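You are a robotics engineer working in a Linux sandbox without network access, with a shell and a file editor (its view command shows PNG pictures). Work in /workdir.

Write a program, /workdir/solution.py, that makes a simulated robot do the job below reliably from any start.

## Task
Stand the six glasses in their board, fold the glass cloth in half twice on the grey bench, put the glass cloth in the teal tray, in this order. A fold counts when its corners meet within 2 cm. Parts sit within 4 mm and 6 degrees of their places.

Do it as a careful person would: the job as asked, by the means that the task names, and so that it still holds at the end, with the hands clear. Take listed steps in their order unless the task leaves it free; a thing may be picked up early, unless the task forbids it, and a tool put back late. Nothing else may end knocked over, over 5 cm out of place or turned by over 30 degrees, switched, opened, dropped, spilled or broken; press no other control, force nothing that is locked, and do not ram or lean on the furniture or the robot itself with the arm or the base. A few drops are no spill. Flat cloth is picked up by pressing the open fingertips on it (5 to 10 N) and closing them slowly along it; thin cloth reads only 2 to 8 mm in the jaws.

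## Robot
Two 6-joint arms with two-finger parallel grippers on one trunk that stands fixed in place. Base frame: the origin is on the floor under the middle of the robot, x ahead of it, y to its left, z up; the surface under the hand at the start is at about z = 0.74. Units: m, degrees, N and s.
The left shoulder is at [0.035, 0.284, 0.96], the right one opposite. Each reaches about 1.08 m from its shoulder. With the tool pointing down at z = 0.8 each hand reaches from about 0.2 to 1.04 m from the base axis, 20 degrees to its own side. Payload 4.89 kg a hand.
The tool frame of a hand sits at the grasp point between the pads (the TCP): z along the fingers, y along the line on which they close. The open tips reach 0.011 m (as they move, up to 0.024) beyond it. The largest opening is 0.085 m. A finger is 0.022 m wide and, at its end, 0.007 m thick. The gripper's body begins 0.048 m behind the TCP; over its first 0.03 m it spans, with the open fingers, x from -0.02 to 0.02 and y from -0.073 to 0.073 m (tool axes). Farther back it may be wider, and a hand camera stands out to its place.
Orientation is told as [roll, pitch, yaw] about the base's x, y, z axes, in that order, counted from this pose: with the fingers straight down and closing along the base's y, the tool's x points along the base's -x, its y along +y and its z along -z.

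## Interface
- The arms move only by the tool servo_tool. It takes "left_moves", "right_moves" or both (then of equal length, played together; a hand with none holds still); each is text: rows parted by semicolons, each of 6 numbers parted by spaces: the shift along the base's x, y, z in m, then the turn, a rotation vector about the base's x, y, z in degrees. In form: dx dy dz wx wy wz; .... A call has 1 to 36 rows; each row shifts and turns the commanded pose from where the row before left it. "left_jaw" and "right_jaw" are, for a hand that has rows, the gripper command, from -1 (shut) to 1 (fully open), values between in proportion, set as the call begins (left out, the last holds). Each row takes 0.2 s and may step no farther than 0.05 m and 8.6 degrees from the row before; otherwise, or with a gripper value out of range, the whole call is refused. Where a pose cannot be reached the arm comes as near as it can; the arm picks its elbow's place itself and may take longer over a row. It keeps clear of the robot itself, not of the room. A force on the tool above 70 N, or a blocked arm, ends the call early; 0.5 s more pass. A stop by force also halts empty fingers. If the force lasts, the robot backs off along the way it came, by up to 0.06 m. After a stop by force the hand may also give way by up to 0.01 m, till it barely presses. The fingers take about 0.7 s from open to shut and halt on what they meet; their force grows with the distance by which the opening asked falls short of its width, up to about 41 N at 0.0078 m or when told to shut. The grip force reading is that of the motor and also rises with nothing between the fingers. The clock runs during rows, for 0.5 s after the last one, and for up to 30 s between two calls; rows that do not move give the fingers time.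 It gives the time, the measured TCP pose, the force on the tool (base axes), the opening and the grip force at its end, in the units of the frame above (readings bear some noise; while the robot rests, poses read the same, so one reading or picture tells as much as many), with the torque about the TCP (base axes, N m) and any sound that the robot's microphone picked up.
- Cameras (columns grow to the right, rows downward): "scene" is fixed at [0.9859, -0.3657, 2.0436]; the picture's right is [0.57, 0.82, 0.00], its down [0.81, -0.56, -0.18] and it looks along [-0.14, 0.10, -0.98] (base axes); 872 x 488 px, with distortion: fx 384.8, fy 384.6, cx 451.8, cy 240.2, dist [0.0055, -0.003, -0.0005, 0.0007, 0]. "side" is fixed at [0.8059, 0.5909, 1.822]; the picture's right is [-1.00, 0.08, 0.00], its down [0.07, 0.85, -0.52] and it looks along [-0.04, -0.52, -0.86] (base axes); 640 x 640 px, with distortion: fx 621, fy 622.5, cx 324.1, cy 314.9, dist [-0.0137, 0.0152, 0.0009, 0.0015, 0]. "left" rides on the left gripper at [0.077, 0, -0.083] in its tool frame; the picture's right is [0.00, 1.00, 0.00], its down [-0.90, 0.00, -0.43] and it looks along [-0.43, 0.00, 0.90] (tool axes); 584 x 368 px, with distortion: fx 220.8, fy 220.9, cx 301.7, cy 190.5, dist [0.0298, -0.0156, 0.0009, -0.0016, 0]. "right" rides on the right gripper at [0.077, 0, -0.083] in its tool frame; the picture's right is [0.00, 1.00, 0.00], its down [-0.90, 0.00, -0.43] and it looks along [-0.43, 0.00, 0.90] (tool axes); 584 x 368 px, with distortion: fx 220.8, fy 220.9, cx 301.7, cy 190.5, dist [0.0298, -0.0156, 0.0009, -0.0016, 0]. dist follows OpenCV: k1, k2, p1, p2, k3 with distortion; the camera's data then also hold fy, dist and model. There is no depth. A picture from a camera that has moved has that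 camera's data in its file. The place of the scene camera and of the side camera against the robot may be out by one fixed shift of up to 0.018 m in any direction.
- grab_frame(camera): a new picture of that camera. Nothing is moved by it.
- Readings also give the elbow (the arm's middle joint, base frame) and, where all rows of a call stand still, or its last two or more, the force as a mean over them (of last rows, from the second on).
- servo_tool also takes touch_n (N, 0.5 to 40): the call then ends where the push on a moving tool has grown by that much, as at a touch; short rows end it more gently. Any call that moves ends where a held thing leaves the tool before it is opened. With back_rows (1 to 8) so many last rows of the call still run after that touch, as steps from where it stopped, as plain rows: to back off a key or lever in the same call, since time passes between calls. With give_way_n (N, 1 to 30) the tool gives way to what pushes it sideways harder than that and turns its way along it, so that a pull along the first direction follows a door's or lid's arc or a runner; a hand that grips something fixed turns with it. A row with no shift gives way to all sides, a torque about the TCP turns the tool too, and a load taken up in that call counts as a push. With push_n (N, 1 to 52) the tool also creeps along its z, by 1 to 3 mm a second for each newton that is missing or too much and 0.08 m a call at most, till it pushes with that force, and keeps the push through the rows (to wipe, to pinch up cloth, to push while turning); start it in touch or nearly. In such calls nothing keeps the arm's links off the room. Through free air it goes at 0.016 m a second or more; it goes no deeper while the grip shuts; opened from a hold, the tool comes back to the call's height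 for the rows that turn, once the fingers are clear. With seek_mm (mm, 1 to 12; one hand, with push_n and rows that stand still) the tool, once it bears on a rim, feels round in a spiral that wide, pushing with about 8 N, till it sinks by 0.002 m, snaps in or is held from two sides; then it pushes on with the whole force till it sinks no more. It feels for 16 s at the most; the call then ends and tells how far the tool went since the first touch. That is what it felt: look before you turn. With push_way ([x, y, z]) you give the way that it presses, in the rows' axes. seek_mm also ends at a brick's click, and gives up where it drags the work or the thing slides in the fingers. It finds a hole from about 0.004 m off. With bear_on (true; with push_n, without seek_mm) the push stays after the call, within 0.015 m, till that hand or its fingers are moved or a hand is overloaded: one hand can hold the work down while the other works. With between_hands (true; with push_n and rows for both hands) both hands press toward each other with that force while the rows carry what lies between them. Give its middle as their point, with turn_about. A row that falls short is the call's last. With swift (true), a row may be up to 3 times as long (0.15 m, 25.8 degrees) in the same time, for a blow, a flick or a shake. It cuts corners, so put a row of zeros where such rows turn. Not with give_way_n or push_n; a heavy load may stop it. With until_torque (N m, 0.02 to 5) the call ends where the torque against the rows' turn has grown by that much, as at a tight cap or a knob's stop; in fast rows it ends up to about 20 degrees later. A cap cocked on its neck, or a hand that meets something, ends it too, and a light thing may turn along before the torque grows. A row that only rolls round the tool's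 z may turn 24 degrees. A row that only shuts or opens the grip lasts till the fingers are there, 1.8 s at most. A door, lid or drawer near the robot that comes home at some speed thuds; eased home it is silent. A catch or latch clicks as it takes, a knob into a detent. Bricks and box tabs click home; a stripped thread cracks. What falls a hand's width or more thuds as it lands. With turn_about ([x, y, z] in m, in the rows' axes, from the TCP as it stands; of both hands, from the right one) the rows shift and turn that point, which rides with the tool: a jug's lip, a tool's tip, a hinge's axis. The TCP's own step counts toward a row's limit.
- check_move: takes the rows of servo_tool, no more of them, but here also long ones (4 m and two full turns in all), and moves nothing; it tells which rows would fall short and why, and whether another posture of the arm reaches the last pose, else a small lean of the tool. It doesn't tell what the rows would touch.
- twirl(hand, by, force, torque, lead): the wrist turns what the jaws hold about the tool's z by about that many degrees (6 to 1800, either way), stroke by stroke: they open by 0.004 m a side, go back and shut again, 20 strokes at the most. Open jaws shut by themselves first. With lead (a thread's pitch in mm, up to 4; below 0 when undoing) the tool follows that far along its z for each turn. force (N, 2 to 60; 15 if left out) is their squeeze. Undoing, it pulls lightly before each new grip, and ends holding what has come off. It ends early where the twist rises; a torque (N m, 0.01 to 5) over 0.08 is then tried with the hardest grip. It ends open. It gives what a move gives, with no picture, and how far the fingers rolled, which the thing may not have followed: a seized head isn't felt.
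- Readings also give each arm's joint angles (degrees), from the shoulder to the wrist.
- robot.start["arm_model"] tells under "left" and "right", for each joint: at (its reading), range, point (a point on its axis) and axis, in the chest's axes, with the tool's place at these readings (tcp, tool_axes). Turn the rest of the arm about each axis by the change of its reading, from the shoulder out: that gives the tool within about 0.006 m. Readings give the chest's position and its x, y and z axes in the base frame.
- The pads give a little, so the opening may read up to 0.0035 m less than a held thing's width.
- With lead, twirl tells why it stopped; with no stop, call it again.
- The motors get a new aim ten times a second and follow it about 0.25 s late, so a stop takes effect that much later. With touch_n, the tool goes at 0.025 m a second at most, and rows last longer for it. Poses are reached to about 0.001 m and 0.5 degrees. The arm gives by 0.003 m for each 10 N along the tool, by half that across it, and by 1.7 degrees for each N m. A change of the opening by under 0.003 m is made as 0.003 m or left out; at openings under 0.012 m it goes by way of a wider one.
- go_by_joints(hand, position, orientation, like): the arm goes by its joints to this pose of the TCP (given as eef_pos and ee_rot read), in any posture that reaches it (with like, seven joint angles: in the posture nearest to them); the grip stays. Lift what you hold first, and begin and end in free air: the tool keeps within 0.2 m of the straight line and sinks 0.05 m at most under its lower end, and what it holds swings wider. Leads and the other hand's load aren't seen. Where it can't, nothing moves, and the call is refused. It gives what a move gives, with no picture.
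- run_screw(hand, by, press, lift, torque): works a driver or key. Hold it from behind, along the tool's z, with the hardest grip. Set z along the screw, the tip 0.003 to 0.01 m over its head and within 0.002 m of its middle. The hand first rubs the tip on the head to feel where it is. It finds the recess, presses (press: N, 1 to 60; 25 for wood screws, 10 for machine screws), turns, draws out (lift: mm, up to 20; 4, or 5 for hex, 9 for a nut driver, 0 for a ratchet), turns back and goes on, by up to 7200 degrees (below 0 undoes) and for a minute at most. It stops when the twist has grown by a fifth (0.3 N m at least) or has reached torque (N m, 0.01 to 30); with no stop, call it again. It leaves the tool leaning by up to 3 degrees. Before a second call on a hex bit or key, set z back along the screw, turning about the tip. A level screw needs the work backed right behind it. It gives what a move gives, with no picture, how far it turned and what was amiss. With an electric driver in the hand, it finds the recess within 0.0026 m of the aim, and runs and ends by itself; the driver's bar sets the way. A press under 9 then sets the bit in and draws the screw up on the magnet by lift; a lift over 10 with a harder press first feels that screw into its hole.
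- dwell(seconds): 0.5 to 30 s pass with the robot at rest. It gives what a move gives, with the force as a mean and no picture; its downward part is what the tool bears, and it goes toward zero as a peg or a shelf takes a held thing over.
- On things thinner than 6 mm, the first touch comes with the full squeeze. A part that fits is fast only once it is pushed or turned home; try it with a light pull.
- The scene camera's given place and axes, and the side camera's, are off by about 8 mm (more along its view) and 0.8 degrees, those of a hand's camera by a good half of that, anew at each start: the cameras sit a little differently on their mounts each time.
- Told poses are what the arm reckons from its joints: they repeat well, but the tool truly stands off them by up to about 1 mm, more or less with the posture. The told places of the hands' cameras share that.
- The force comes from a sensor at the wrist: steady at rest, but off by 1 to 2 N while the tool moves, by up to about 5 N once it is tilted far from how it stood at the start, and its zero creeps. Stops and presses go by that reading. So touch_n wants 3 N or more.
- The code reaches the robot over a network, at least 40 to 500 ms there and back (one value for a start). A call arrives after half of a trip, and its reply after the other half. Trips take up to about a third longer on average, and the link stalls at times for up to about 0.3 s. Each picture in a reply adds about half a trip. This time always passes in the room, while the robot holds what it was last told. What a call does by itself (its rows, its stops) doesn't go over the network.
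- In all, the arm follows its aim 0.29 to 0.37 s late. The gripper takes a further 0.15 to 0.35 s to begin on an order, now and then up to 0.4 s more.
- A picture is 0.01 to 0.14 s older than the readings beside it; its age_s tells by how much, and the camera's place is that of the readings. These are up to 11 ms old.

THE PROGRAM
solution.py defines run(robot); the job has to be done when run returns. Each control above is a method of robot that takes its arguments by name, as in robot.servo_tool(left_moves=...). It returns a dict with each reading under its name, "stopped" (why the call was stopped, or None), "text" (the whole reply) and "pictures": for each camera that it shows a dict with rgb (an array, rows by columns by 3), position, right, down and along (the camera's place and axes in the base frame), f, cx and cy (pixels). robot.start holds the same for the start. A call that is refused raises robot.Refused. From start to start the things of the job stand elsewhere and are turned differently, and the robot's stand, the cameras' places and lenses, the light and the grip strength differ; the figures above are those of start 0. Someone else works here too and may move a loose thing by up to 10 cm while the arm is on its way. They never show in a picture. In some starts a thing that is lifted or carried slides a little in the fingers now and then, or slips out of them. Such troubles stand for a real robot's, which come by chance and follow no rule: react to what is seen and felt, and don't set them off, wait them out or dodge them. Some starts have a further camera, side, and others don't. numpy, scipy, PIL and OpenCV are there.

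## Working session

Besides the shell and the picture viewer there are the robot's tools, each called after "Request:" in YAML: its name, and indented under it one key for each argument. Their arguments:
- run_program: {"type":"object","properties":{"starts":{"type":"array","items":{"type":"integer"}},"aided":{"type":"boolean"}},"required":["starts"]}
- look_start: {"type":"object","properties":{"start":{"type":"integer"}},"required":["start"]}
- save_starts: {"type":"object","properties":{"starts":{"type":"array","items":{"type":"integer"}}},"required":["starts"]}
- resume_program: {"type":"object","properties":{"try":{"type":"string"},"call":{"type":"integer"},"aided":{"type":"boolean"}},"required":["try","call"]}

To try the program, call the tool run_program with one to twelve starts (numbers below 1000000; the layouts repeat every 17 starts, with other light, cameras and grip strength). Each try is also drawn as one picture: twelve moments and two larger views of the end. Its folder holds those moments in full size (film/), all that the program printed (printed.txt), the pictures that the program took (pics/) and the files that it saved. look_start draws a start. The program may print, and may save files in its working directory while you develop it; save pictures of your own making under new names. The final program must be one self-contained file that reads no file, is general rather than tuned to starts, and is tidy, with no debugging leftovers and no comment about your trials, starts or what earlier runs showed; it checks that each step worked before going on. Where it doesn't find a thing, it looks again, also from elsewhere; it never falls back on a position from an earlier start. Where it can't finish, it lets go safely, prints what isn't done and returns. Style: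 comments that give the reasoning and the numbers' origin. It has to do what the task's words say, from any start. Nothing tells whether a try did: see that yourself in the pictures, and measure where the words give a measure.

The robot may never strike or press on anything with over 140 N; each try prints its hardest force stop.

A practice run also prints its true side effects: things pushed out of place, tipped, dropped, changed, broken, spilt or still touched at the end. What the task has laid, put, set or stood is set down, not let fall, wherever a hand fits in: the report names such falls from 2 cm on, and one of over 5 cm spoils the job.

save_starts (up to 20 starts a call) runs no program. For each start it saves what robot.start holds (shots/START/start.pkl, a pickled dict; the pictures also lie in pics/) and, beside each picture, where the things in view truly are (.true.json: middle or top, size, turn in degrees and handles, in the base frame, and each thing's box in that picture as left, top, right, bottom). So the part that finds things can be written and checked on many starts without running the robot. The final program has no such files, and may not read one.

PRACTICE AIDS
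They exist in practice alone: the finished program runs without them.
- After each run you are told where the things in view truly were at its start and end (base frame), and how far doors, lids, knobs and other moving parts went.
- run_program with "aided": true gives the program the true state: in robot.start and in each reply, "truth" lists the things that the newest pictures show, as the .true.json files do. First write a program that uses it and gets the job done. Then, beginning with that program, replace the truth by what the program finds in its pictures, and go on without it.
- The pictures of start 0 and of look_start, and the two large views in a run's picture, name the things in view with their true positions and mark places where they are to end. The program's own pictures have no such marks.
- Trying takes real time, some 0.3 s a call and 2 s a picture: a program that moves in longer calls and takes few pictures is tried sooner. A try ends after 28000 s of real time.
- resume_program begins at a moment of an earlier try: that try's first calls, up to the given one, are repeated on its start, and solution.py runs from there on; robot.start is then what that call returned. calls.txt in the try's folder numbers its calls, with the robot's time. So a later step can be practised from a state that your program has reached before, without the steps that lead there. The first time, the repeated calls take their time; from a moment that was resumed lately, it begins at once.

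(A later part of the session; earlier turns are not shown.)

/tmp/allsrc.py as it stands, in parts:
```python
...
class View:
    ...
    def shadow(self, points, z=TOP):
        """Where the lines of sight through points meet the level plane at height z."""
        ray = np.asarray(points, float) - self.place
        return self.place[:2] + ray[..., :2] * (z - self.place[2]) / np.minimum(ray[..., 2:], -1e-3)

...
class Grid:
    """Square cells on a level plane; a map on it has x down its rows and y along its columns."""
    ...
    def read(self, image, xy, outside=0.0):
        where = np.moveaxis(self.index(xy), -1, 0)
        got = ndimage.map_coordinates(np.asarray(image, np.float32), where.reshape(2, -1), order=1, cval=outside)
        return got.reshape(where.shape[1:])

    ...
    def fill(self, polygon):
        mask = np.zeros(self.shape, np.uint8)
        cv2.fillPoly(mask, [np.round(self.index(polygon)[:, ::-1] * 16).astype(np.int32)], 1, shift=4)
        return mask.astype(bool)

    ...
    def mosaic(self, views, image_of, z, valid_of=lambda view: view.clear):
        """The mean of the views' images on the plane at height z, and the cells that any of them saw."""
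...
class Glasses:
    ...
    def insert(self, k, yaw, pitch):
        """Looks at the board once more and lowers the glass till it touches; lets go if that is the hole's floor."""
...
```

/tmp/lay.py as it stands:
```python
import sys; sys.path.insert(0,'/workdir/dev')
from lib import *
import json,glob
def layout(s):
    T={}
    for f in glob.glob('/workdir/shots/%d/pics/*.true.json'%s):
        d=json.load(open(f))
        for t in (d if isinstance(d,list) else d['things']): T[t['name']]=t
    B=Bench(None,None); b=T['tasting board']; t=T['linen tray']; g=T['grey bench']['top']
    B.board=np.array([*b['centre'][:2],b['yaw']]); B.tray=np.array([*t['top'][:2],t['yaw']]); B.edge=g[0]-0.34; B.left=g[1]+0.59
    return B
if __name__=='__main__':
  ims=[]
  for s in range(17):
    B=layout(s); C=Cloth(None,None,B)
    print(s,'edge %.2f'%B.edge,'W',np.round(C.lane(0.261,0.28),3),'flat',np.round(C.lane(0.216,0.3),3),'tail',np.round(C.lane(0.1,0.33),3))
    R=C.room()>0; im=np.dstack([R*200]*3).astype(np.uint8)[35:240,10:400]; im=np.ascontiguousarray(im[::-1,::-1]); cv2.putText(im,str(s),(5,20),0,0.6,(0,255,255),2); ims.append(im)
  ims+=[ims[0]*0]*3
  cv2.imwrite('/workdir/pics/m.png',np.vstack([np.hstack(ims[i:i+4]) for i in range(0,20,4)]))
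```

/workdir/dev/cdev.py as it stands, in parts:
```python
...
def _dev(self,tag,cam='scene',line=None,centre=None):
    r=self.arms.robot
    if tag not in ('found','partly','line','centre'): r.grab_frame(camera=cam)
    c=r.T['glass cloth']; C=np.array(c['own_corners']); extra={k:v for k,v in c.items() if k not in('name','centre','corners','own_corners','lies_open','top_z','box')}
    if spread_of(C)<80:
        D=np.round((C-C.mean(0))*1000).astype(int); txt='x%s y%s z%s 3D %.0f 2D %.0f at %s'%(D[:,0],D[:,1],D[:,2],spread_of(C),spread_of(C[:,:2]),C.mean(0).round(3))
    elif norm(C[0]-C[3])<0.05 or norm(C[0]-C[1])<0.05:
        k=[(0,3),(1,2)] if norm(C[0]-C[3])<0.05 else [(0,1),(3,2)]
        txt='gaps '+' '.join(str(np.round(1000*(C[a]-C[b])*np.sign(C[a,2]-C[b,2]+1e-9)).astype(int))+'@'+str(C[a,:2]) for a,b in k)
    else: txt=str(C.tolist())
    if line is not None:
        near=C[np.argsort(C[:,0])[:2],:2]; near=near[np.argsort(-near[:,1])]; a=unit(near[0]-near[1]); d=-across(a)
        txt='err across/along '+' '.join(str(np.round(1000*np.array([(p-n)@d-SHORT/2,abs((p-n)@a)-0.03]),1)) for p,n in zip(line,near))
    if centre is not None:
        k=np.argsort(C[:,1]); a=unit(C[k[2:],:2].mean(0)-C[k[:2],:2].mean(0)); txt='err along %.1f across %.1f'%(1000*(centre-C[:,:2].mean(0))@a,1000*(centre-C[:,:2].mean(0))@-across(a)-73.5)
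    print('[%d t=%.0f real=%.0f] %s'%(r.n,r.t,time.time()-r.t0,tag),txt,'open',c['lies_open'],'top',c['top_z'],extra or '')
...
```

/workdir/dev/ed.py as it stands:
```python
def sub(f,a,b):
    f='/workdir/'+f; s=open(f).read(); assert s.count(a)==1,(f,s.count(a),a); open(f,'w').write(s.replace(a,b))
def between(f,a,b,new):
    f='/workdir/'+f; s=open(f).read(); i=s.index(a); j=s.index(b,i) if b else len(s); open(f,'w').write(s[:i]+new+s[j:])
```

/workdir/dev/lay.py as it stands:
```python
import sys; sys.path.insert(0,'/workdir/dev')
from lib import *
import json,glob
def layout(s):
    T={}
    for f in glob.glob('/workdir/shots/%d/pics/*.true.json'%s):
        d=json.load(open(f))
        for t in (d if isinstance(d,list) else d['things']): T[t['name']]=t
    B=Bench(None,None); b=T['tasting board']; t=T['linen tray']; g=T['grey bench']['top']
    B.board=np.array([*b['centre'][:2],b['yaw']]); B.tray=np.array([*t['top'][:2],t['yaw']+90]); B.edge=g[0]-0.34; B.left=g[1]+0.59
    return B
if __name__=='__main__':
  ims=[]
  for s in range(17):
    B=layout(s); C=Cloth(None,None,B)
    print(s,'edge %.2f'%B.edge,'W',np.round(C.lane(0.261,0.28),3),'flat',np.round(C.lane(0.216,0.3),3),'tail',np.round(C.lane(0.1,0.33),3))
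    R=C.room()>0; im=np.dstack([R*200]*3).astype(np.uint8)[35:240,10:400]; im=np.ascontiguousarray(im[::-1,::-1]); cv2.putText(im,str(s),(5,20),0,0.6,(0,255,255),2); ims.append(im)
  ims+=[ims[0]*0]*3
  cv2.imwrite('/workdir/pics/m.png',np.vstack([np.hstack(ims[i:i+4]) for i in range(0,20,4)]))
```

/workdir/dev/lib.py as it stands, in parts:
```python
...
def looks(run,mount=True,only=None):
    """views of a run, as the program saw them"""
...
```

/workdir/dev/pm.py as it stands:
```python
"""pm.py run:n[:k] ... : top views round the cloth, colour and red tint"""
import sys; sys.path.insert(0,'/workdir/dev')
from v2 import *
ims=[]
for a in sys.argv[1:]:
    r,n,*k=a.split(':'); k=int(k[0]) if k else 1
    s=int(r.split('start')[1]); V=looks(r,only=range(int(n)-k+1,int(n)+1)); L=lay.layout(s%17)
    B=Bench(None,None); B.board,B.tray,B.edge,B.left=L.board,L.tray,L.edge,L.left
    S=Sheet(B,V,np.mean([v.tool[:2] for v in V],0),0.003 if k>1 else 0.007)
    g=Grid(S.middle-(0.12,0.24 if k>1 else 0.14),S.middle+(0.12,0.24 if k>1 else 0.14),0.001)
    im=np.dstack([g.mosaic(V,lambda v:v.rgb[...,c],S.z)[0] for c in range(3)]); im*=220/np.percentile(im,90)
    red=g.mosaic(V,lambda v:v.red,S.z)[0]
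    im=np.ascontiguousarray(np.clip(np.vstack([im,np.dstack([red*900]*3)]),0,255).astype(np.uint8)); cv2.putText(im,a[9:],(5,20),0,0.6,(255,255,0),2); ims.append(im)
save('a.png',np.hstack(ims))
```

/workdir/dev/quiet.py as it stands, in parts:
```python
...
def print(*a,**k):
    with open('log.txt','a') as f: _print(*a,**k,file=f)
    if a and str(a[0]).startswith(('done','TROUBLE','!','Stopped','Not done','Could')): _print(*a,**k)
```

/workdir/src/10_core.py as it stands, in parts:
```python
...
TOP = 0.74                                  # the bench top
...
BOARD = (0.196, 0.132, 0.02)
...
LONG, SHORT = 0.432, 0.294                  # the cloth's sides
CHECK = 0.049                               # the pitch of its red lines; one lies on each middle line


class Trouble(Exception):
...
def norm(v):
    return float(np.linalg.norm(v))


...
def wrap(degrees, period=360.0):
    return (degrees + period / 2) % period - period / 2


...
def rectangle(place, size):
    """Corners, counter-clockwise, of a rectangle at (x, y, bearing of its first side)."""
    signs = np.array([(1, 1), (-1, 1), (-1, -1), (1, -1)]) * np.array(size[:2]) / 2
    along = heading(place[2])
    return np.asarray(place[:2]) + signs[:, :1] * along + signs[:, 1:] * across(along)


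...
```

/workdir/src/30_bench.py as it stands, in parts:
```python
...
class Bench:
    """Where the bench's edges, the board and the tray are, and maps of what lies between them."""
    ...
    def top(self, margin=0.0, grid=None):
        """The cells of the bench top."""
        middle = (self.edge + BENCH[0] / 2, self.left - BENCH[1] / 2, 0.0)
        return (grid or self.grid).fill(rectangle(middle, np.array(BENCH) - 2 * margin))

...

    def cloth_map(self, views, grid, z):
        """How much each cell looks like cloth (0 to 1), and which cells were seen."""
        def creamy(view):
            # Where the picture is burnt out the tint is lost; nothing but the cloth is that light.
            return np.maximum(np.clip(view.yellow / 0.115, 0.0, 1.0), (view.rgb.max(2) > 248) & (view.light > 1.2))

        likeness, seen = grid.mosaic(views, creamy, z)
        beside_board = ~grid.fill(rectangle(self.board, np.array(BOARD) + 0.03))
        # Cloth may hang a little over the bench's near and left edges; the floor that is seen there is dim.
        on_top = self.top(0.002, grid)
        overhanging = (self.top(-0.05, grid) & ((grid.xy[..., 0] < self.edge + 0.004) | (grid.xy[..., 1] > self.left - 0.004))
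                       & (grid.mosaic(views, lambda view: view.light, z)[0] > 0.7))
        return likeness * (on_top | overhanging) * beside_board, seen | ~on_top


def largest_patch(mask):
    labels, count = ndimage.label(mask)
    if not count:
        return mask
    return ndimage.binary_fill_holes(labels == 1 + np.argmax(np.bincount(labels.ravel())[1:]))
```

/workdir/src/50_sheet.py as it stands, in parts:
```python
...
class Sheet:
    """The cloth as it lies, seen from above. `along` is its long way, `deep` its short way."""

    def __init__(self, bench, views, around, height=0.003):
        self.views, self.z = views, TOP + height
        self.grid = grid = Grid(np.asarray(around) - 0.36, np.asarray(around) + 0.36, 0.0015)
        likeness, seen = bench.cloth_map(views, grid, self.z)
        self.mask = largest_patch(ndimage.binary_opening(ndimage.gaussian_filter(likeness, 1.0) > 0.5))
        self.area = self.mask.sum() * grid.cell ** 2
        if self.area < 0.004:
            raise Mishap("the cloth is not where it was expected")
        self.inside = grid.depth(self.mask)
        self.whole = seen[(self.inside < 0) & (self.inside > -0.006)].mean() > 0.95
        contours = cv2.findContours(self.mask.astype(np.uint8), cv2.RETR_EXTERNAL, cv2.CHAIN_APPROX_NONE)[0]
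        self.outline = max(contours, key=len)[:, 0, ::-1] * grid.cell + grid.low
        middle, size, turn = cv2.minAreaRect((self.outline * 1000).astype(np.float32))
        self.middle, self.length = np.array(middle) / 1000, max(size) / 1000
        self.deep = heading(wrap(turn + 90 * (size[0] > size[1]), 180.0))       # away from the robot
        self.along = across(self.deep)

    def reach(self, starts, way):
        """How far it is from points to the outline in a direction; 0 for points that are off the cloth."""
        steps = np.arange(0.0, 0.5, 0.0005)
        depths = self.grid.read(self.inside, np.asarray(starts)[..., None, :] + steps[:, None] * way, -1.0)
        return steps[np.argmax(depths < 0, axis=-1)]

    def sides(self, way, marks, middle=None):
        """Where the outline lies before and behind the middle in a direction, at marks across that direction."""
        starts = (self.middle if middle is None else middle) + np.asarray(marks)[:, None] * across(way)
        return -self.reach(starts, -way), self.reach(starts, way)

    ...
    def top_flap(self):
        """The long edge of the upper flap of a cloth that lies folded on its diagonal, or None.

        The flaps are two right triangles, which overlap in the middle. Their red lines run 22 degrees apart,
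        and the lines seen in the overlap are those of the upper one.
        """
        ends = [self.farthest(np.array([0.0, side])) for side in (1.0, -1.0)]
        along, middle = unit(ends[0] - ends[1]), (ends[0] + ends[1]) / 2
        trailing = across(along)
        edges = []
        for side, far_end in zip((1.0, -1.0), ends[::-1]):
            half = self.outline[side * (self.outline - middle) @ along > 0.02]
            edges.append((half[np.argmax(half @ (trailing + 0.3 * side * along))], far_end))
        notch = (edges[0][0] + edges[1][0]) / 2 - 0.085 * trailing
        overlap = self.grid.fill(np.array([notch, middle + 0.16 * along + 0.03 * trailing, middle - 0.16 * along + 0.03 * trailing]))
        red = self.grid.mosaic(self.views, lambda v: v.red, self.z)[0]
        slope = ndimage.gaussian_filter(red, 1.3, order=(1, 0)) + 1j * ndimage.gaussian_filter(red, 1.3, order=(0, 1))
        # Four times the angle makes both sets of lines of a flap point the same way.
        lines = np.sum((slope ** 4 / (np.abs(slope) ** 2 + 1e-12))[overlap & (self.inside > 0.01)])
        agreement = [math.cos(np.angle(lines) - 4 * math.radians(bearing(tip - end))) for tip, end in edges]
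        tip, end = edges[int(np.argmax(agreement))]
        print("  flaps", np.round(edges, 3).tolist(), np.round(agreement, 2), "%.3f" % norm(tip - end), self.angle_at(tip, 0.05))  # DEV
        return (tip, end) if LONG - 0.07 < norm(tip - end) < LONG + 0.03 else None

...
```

View /workdir/pics/a.png

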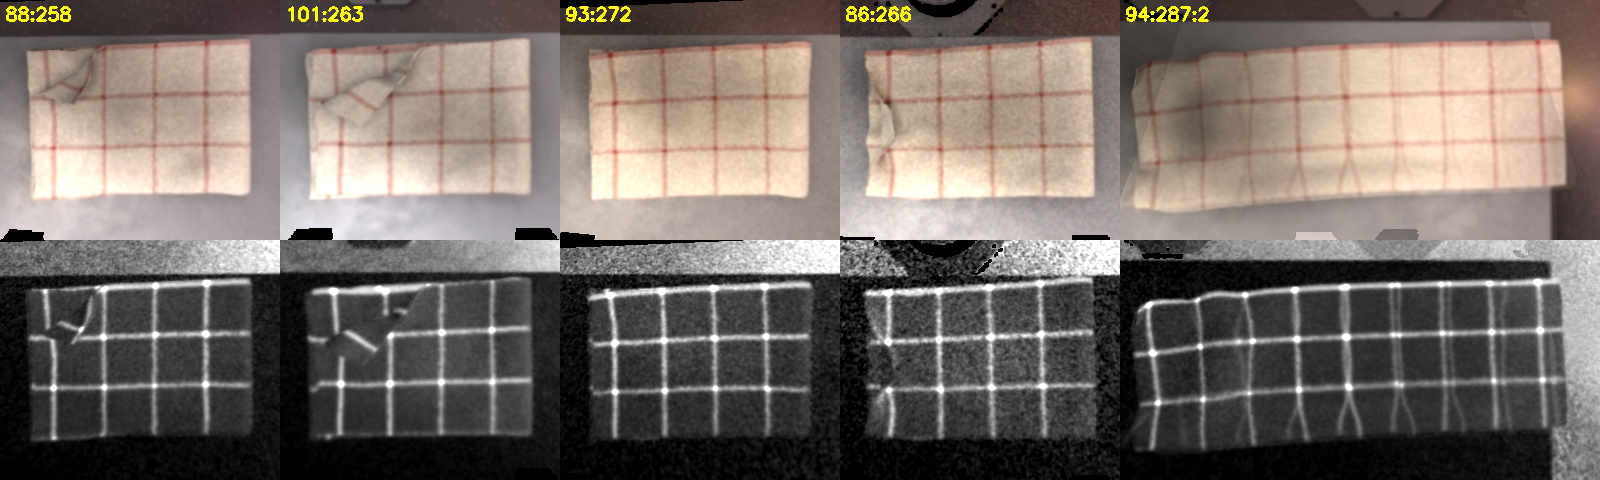

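```bash
cd /workdir; for r in runs/06[34]*; do grep -A6 "line err" $r/log.txt | grep -E "line err|aim|pinch|drawn" | sed -E 's/ real=[0-9]+//; s/\[[0-9]+ t=[0-9]+\] //; s/open.*//; s/@\[[^]]*\]//g; s/ +/ /g; s/across\/along//' | tr '\n' ' ' | sed "s/line err/\n${r:5:3}_${r:14} /g" | cut -c1-190; done | grep -v '^$'
```

```text
064_100   [-3.9 1.7] [-4.2 -2.1]   aim 2.5 aim -3.5 pinch w35 ['2.4', '2.4'] drawn gaps [-2 1 1] [-1 -2 2]  
064_101   [-4.1 0.1] [-1.3 -4.7]   aim 6.0 aim -5.0 pinch w35 ['4.7', '4.7'] drawn gaps [1 6 4] [-2 10 2]  
064_86   [-4.4 2.9] [-8.5 8.3]   aim 0.0 aim -6.5 pinch w35 ['2.7', '2.4'] drawn gaps [-1 -4 4] [ 3 -6 11]  
064_88   [-3. 2.] [-3.9 -0.5]   aim 0.5 aim -3.0 pinch w35 ['2.0', '2.4'] drawn gaps [-1 4 3] [2 3 5]  
064_89   [-0.6 0.9] [-7.6 -0.7]   aim 3.0 aim -8.0 pinch w35 ['2.1', '3.1'] drawn gaps [-15 0 0] [0 2 5]  
064_90   [-2.4 -1.5] [-1.9 -5.7]   aim 0.5 aim -2.0 pinch w35 ['3.9', '2.1'] drawn gaps [1 1 3] [0 1 2]  
064_91   [-4.6 -0.8] [-2.3 0.5]   aim 2.5 aim -1.5 pinch w35 ['2.4', '2.1'] drawn gaps [ 1 -1 2] [ 0 -2 2]  
064_93   [-4.6 3. ] [-5.5 1.8]   aim 2.5 aim -3.0 pinch w35 ['2.3', '2.3'] drawn gaps [-2 1 6] [ 0 -4 3]  
064_93   [-7.5 4.6] [-6.3 5.5]   aim -1.0 aim -4.0 pinch w35 ['4.3', '2.3'] drawn gaps [ 2 -4 0] [-11 -2 1]  
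064_94   [-3.1 -1.4] [-14. -14.8]   aim 4.0 aim -9.0 pinch w35 ['2.4', '2.4'] drawn gaps [ 1 10 0] [-120 -53 19]  
064_96   [-1.4 -3.3] [-0.8 1.3]   aim 3.5 aim -3.5 pinch w35 ['2.6', '1.9'] drawn gaps [ 2 -10 1] [ 1 -2 13]  
064_98   [-4.8 0.5] [-6.3 -7.7]   aim 6.0 aim -5.0 pinch w35 ['2.6', '2.6'] drawn gaps [3 7 4] [4 7 2]  
064_99   [-5. 0.8] [-4.6 3.7]   aim 2.5 aim -2.5 pinch w35 ['2.1', '2.3'] drawn gaps [-3 -4 9] [ 3 -5 10]  
```

```bash
cd /workdir; python3 dev/pm.py 064_start89:415:2 064_start89:431 064_start100:241 064_start96:$(grep -m1 -E "found gaps \[[0-9 -]+\]@\[[0-9. -]+\] .*open 0.(49|5)" runs/064_start96/log.txt | sed -E 's/^\[([0-9]+).*/\1/'):2; python3 - <<'E'
import json
for l in open('/workdir/runs/064_start89/looks.jsonl'):
    j=json.loads(l)
    if j['n'] in(415,431): print(j['n'],[t['own_corners'] for t in j['truth'] if t['name']=='glass cloth'])
E
```

```text
415 [[[0.55, 0.135, 0.752], [0.566, 0.135, 0.749], [0.552, 0.564, 0.736], [0.552, 0.566, 0.741]]]
431 [[[0.549, 0.134, 0.749], [0.566, 0.134, 0.749], [0.551, 0.151, 0.752], [0.554, 0.148, 0.744]]]
```

View /workdir/pics/a.png

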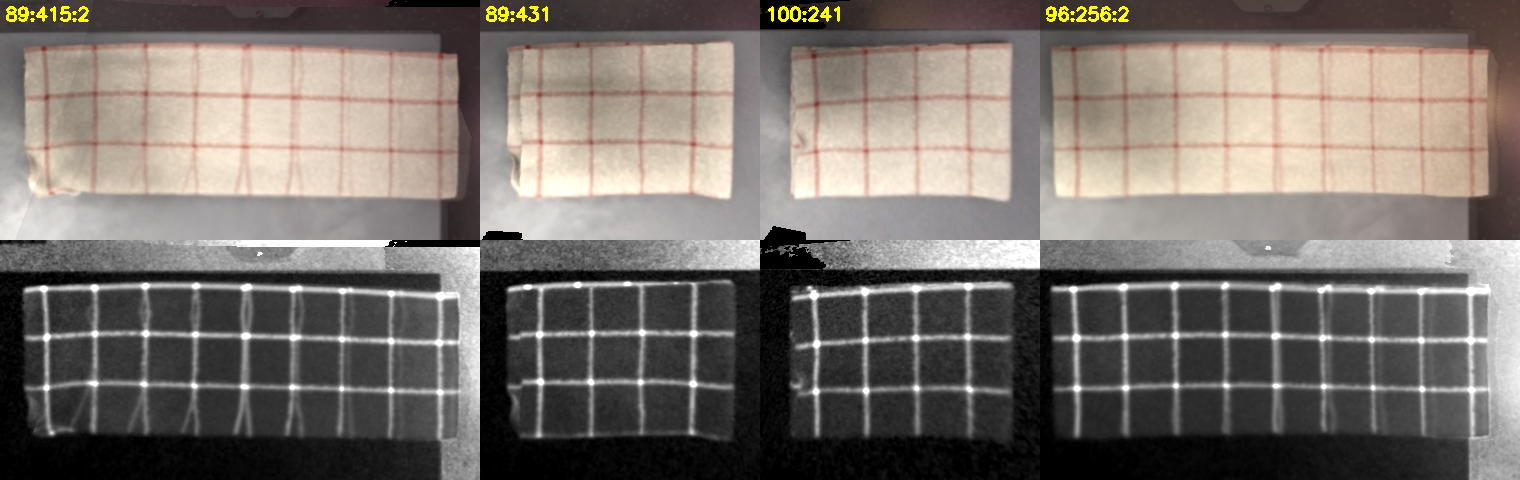

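```bash
cd /workdir; cp -r src old/src_064; python3 - <<'E'
import sys; sys.path.insert(0,'dev')
from ed import *
between('src/30_bench.py','    def cloth_map(','def largest_patch','''    def cloth_map(self, views, grid, z, overhang=True):
        """How much each cell looks like cloth (0 to 1), and which cells were seen."""
        def creamy(view):
            # Where the picture is burnt out the tint is lost; nothing but the cloth is that light.
            return np.maximum(np.clip(view.yellow / 0.115, 0.0, 1.0), (view.rgb.max(2) > 248) & (view.light > 1.2))

        likeness, seen = grid.mosaic(views, creamy, z)
        counts = on_top = self.top(0.002, grid)
        if overhang:
            # Cloth may hang a little over the near edge; the floor that is seen there is mostly dim.
            before = self.top(-0.05, grid) & (grid.xy[..., 0] < self.edge + 0.004)
            counts = on_top | (before & (grid.mosaic(views, lambda view: view.light, z)[0] > 0.7))
        return likeness * counts * ~grid.fill(rectangle(self.board, np.array(BOARD) + 0.03)), seen | ~on_top


''')
sub('src/50_sheet.py','''    def __init__(self, bench, views, around, height=0.003):
        self.views, self.z = views, TOP + height
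        self.grid = grid = Grid(np.asarray(around) - 0.36, np.asarray(around) + 0.36, 0.0015)
        likeness, seen = bench.cloth_map(views, grid, self.z)
''','''    def __init__(self, bench, views, around, height=0.003, overhang=True):
        self.z = TOP + height
        self.grid = grid = Grid(np.asarray(around) - 0.36, np.asarray(around) + 0.36, 0.0015)
        self.red = grid.mosaic(views, lambda view: view.red, self.z)[0]
        likeness, seen = bench.cloth_map(views, grid, self.z, overhang)
''')
sub('src/50_sheet.py','''        red = self.grid.mosaic(self.views, lambda v: v.red, self.z)[0]
        slope = ndimage.gaussian_filter(red, 1.3, order=(1, 0)) + 1j * ndimage.gaussian_filter(red, 1.3, order=(0, 1))
''','''        slope = (ndimage.gaussian_filter(self.red, 1.3, order=(1, 0))
                 + 1j * ndimage.gaussian_filter(self.red, 1.3, order=(0, 1)))
''')
open('src/50_sheet.py','a').write('''
    def top_corner(self, end, side, guess=None):
        """Where the top layer of a fold has its corner, going by its red lines; end and side are the ways in
        which its short and its long hem face. The outline does not tell, as it may be that of any layer."""
        if guess is None:
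            tip = self.middle + np.median(self.sides(end, np.linspace(-0.04, 0.04, 9))[1]) * end
            guess = tip + (SHORT / 2 - np.median(self.reach(tip - np.linspace(0.07, 0.13, 7)[:, None] * end, -side))) * side
        shifts = np.arange(-CHECK / 2, CHECK / 2, 0.0005)

        def best(way, lines, other):
            points = guess + (shifts[:, None] - lines)[..., None, None] * way - np.linspace(0.04, 0.1, 21)[:, None] * other
            on_cloth = self.grid.read(self.inside, points) > 0.004
            red = np.sum(on_cloth * self.grid.read(self.red, points), axis=(1, 2)) / np.maximum(on_cloth.sum((1, 2)), 21)
            return shifts[np.argmax(ndimage.gaussian_filter1d(red, 3.0))] * way

        return guess + best(end, [FIRST_LINE, FIRST_LINE + CHECK], side) + best(side, [CHECK], end)

    def disorder(self, corner, end, side):
        """How badly the lines next to a corner are broken, or red shows between them; 1 is a whole line's tint.

        A corner that has flopped back does not change the outline, but does both of these.
        """
        marks = np.arange(0.0, 0.11, 0.002)
        points = corner - marks[:, None, None] * end - marks[:, None] * side
        red = self.grid.read(ndimage.gaussian_filter(self.red, 1.0), points)
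        on_cloth = self.grid.read(self.inside, points) > 0.005
        off_u, off_v = np.meshgrid(np.abs(wrap(marks - FIRST_LINE, CHECK)), np.abs(wrap(marks, CHECK)), indexing="ij")
        on_cloth &= (marks[:, None] > 0.012) & (marks > 0.012)
        between, on_line = on_cloth & (np.minimum(off_u, off_v) > 0.0115), on_cloth & (np.minimum(off_u, off_v) < 0.0011)
        nearby = ndimage.maximum_filter(red, 7)[on_line]
        ground, line = np.median(red[between]), np.median(nearby)
        self.dev = ((line - nearby.min()) / (line - ground), (red[between].max() - ground) / (line - ground))  # DEV
        return max(line - nearby.min(), red[between].max() - ground) / (line - ground)
''')
sub('src/10_core.py','''CHECK = 0.049                               # the pitch of its red lines; one lies on each middle line
''','''CHECK = 0.049                               # the pitch of its red lines; one lies on each middle line
FIRST_LINE = LONG / 2 - 4 * CHECK           # from a short hem to the line next to it
''')
E
cat > dev/t_top.py <<'E'
import sys,re; sys.path.insert(0,'/workdir/dev')
from lib import *
import lay
for run in sys.argv[1:]:
  for d in sorted(glob.glob('/workdir/runs/'+run)):
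    r=os.path.basename(d); s=int(r.split('start')[1]); L=lay.layout(s%17); B=Bench(None,None); B.board,B.tray,B.edge,B.left=L.board,L.tray,L.edge,L.left
    T=open(d+'/log.txt').read().split('\n'); last=None; seen=set()
    for a,b in zip(T,T[1:]):
        m=re.match(r'\[(\d+) .*?\] (\w+)',a)
        if not m: continue
        n,tag=int(m[1]),m[2]
        if tag=='found' and 'oversize' in b and last in('drawn','over'):
            op=float(re.search(r'open ([\d.]+)',a)[1]); k=2 if op>0.4 else 1
            if k==1 and last!='over': last=tag; continue
            V=looks(r,only=range(n-k+1,n+1)); C=np.array([t['own_corners'] for t in V[-1].j['truth'] if t['name']=='glass cloth'][0])
            S=Sheet(B,V,C[:,:2].mean(0)+(0.07,0.1*(k==1)),0.004 if k==2 else 0.009,False)
            c=S.top_corner(-S.along,-S.deep); dis=S.disorder(c,-S.along,-S.deep); dv=S.dev
            def rel(c): 
                Q=C[np.linalg.norm(C[:,:2]-c,axis=1)<0.13]; Q=Q[np.argsort(-Q[:,2])]; return ' '.join(str(np.round(1000*(q[:2]-c)).astype(int)) for q in Q)
            txt='%s %d k%d %s dis %.2f %.2f'%(r[:3]+r[9:],n,k,rel(c),*dv)
            if k==2:
                l=S.top_corner(S.along,-S.deep,c+LONG*S.along); S.disorder(l,S.along,-S.deep); txt+=' | left %s dis %.2f %.2f len %.0f'%(rel(l),*S.dev,1000*norm(l-c)); c0=c
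            else: txt+=' | vs strip %s'%np.round(1000*(c-c0))
            print(txt)
        last=tag
E
python3 dev/t_top.py '064_*'
```

```text
064100 225 k2 [3 6] [4 8] dis 0.46 0.11 | left [7 1] [8 0] dis 0.35 0.15 len 436
064100 241 k1 [6 0] [ 1 -1] [-3 -1] [-2  1] dis 0.46 0.12 | vs strip [6. 6.]
064101 247 k2 [2 6] [ 4 -4] dis 0.34 0.09 | left [1 1] [ 0 -5] dis 0.49 0.32 len 433
064101 263 k1 [ 4 -4] [78 42] [ 2 -6] [  5 -15] dis 0.92 0.98 | vs strip [-1. 10.]
06486 220 k2 [11  0] [8 6] dis 0.37 0.16 | left [7 4] [9 7] dis 0.41 0.28 len 428
06486 250 k2 [12  1] [0 9] dis 0.37 0.22 | left [ 6 -1] [5 2] dis 0.38 0.30 len 434
06486 266 k1 [5 5] [5 2] [9 3] [-2 11] dis 1.04 0.19 | vs strip [ 1. -2.]
06488 242 k2 [5 1] [ 6 -3] dis 0.29 0.09 | left [ 6 -1] [ 4 -5] dis 0.40 0.29 len 435
06488 258 k1 [54 49] [3 2] [-1  3] [ 2 -1] dis 0.71 0.87 | vs strip [ 4. -2.]
06489 415 k2 [6 0] [22  0] dis 0.30 0.09 | left [ 1 -2] [ 1 -4] dis 0.49 0.26 len 434
06489 431 k1 [6 7] [  4 -10] [ 21 -10] [9 4] dis 0.38 0.09 | vs strip [ 1. 10.]
06490 251 k2 [2 6] [3 5] dis 0.49 0.09 | left [6 1] [6 0] dis 0.30 0.28 len 436
06491 224 k2 [1 3] [1 5] dis 0.36 0.12 | left [6 2] [6 2] dis 0.32 0.20 len 435
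06493 256 k2 [4 1] [4 5] dis 0.35 0.13 | left [7 1] [ 9 -2] dis 0.40 0.34 len 433
06493 272 k1 [ 7 -3] [ 3 -4] [ 0 -4] [0 0] dis 0.59 0.16 | vs strip [4. 5.]
06493 415 k2 [ 6 -4] [4 0] dis 0.34 0.12 | left [ 9 -8] [ -1 -11] dis 0.41 0.32 len 434
06493 449 k1 [2 5] [14 -6] [-2  2] [ 0 -1] dis 0.47 0.16 | vs strip [ 6. -4.]
06494 287 k2 [10 12] dis 0.52 0.28 | left [1 0] [  0 -10] dis 0.46 0.34 len 428
06494 321 k1 [ 8 14] [-1 49] [ 2 36] dis 1.00 0.91 | vs strip [  5. -14.]
06496 256 k2 [ 1 -3] [-1  6] dis 0.36 0.07 | left [-1 -2] [-2 -1] dis 0.46 0.17 len 434
06498 340 k2 [8 5] [ 5 -2] dis 0.37 0.07 | left [3 1] [ 0 -6] dis 0.31 0.25 len 434
06499 249 k2 [7 3] [4 8] dis 0.39 0.12 | left [ 6 -1] [10  1] dis 0.29 0.40 len 434
```

```bash
cd /workdir; python3 - <<'E'
import sys; sys.path.insert(0,'dev')
from ed import *
sub('src/50_sheet.py','''        self.red = grid.mosaic(views, lambda view: view.red, self.z)[0]
''','''        self.red = grid.mosaic(views, lambda view: view.red, self.z)[0]
        # The red lines hardly show in the red channel, so that gives the shading.
        self.shade = grid.mosaic(views, lambda view: np.log(view.rgb[..., 0] + 4.0), self.z)[0]
''')
between('src/50_sheet.py','    def disorder(','','''    def is_smooth(self, corner, end, side):
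        """False if a corner has flopped back: it brings red between the lines, and throws a shadow."""
        marks = np.arange(0.012, 0.11, 0.002)
        points = corner - marks[:, None, None] * end - marks[:, None] * side
        inside = self.grid.read(self.inside, points)
        red = self.grid.read(ndimage.gaussian_filter(self.red, 1.0), points)
        off_line = np.minimum(np.abs(wrap(marks - FIRST_LINE, CHECK))[:, None], np.abs(wrap(marks, CHECK)))
        between, on_line = (inside > 0.005) & (off_line > 0.0115), (inside > 0.005) & (off_line < 0.0011)
        ground, line = np.median(red[between]), np.median(ndimage.maximum_filter(red, 7)[on_line])
        stray = (red[between].max() - ground) / (line - ground)
        shade = ndimage.gaussian_filter(self.shade, 1.3)
        dark = self.grid.read(ndimage.grey_closing(shade, 11) - shade, points)[(inside > 0.012) & (marks[:, None] > 0.036)].max()
        self.dev = stray, dark  # DEV
        return stray < 0.55
''')
s=open('dev/t_top.py').read().replace('disorder','is_smooth'); open('dev/t_top.py','w').write(s)
E
python3 dev/t_top.py '064_*' | sed -E 's/ \[[^]]*\]//g'
```

```text
064100 225 k2 dis 0.11 0.11 | left dis 0.15 0.13 len 436
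064100 241 k1 dis 0.12 0.11 | vs strip
064101 247 k2 dis 0.09 0.11 | left dis 0.32 0.12 len 433
064101 263 k1 dis 1.00 0.25 | vs strip
06486 220 k2 dis 0.16 0.15 | left dis 0.28 0.14 len 428
06486 250 k2 dis 0.22 0.14 | left dis 0.30 0.14 len 434
06486 266 k1 dis 0.19 0.16 | vs strip
06488 242 k2 dis 0.09 0.13 | left dis 0.29 0.08 len 435
06488 258 k1 dis 0.87 0.25 | vs strip
06489 415 k2 dis 0.09 0.11 | left dis 0.26 0.11 len 434
06489 431 k1 dis 0.09 0.13 | vs strip
06490 251 k2 dis 0.09 0.14 | left dis 0.29 0.12 len 436
06491 224 k2 dis 0.12 0.13 | left dis 0.21 0.13 len 435
06493 256 k2 dis 0.13 0.14 | left dis 0.35 0.11 len 433
06493 272 k1 dis 0.16 0.15 | vs strip
06493 415 k2 dis 0.12 0.15 | left dis 0.33 0.10 len 434
06493 449 k1 dis 0.16 0.10 | vs strip
06494 287 k2 dis 0.28 0.16 | left dis 0.37 0.10 len 428
06494 321 k1 dis 0.91 0.19 | vs strip
06496 256 k2 dis 0.07 0.10 | left dis 0.17 0.11 len 434
06498 340 k2 dis 0.07 0.11 | left dis 0.26 0.11 len 434
06499 249 k2 dis 0.12 0.13 | left dis 0.40 0.14 len 434
```

```bash
cd /workdir; python3 - <<'E'
import sys; sys.path.insert(0,'dev')
from ed import *
sub('src/50_sheet.py','''        # The red lines hardly show in the red channel, so that gives the shading.
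        self.shade = grid.mosaic(views, lambda view: np.log(view.rgb[..., 0] + 4.0), self.z)[0]
''','''        # The red lines are darker than the ground by about half their tint; without that, the shading is left.
        self.shade = grid.mosaic(views, lambda view: np.log(view.rgb[..., 0] + 4.0), self.z)[0] + 0.5 * self.red
''')
E
python3 dev/t_top.py '064_*' | sed -E 's/ \[[^]]*\]//g; s/len.*//; s/\| vs strip//' | paste - - 
```

```text
064100 225 k2 dis 0.11 0.05 | left dis 0.15 0.05 	064100 241 k1 dis 0.12 0.05 
064101 247 k2 dis 0.09 0.06 | left dis 0.32 0.04 	064101 263 k1 dis 1.00 0.25 
06486 220 k2 dis 0.16 0.06 | left dis 0.28 0.05 	06486 250 k2 dis 0.22 0.12 | left dis 0.30 0.07 
06486 266 k1 dis 0.19 0.09 	06488 242 k2 dis 0.09 0.06 | left dis 0.29 0.03 
06488 258 k1 dis 0.87 0.18 	06489 415 k2 dis 0.09 0.11 | left dis 0.26 0.03 
06489 431 k1 dis 0.09 0.09 	06490 251 k2 dis 0.09 0.07 | left dis 0.29 0.05 
06491 224 k2 dis 0.12 0.07 | left dis 0.21 0.06 	06493 256 k2 dis 0.13 0.05 | left dis 0.35 0.04 
06493 272 k1 dis 0.16 0.06 	06493 415 k2 dis 0.12 0.07 | left dis 0.33 0.08 
06493 449 k1 dis 0.16 0.07 	06494 287 k2 dis 0.28 0.07 | left dis 0.37 0.04 
06494 321 k1 dis 0.91 0.08 	06496 256 k2 dis 0.07 0.04 | left dis 0.17 0.04 
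06498 340 k2 dis 0.07 0.06 | left dis 0.26 0.04 	06499 249 k2 dis 0.12 0.05 | left dis 0.40 0.06 
```

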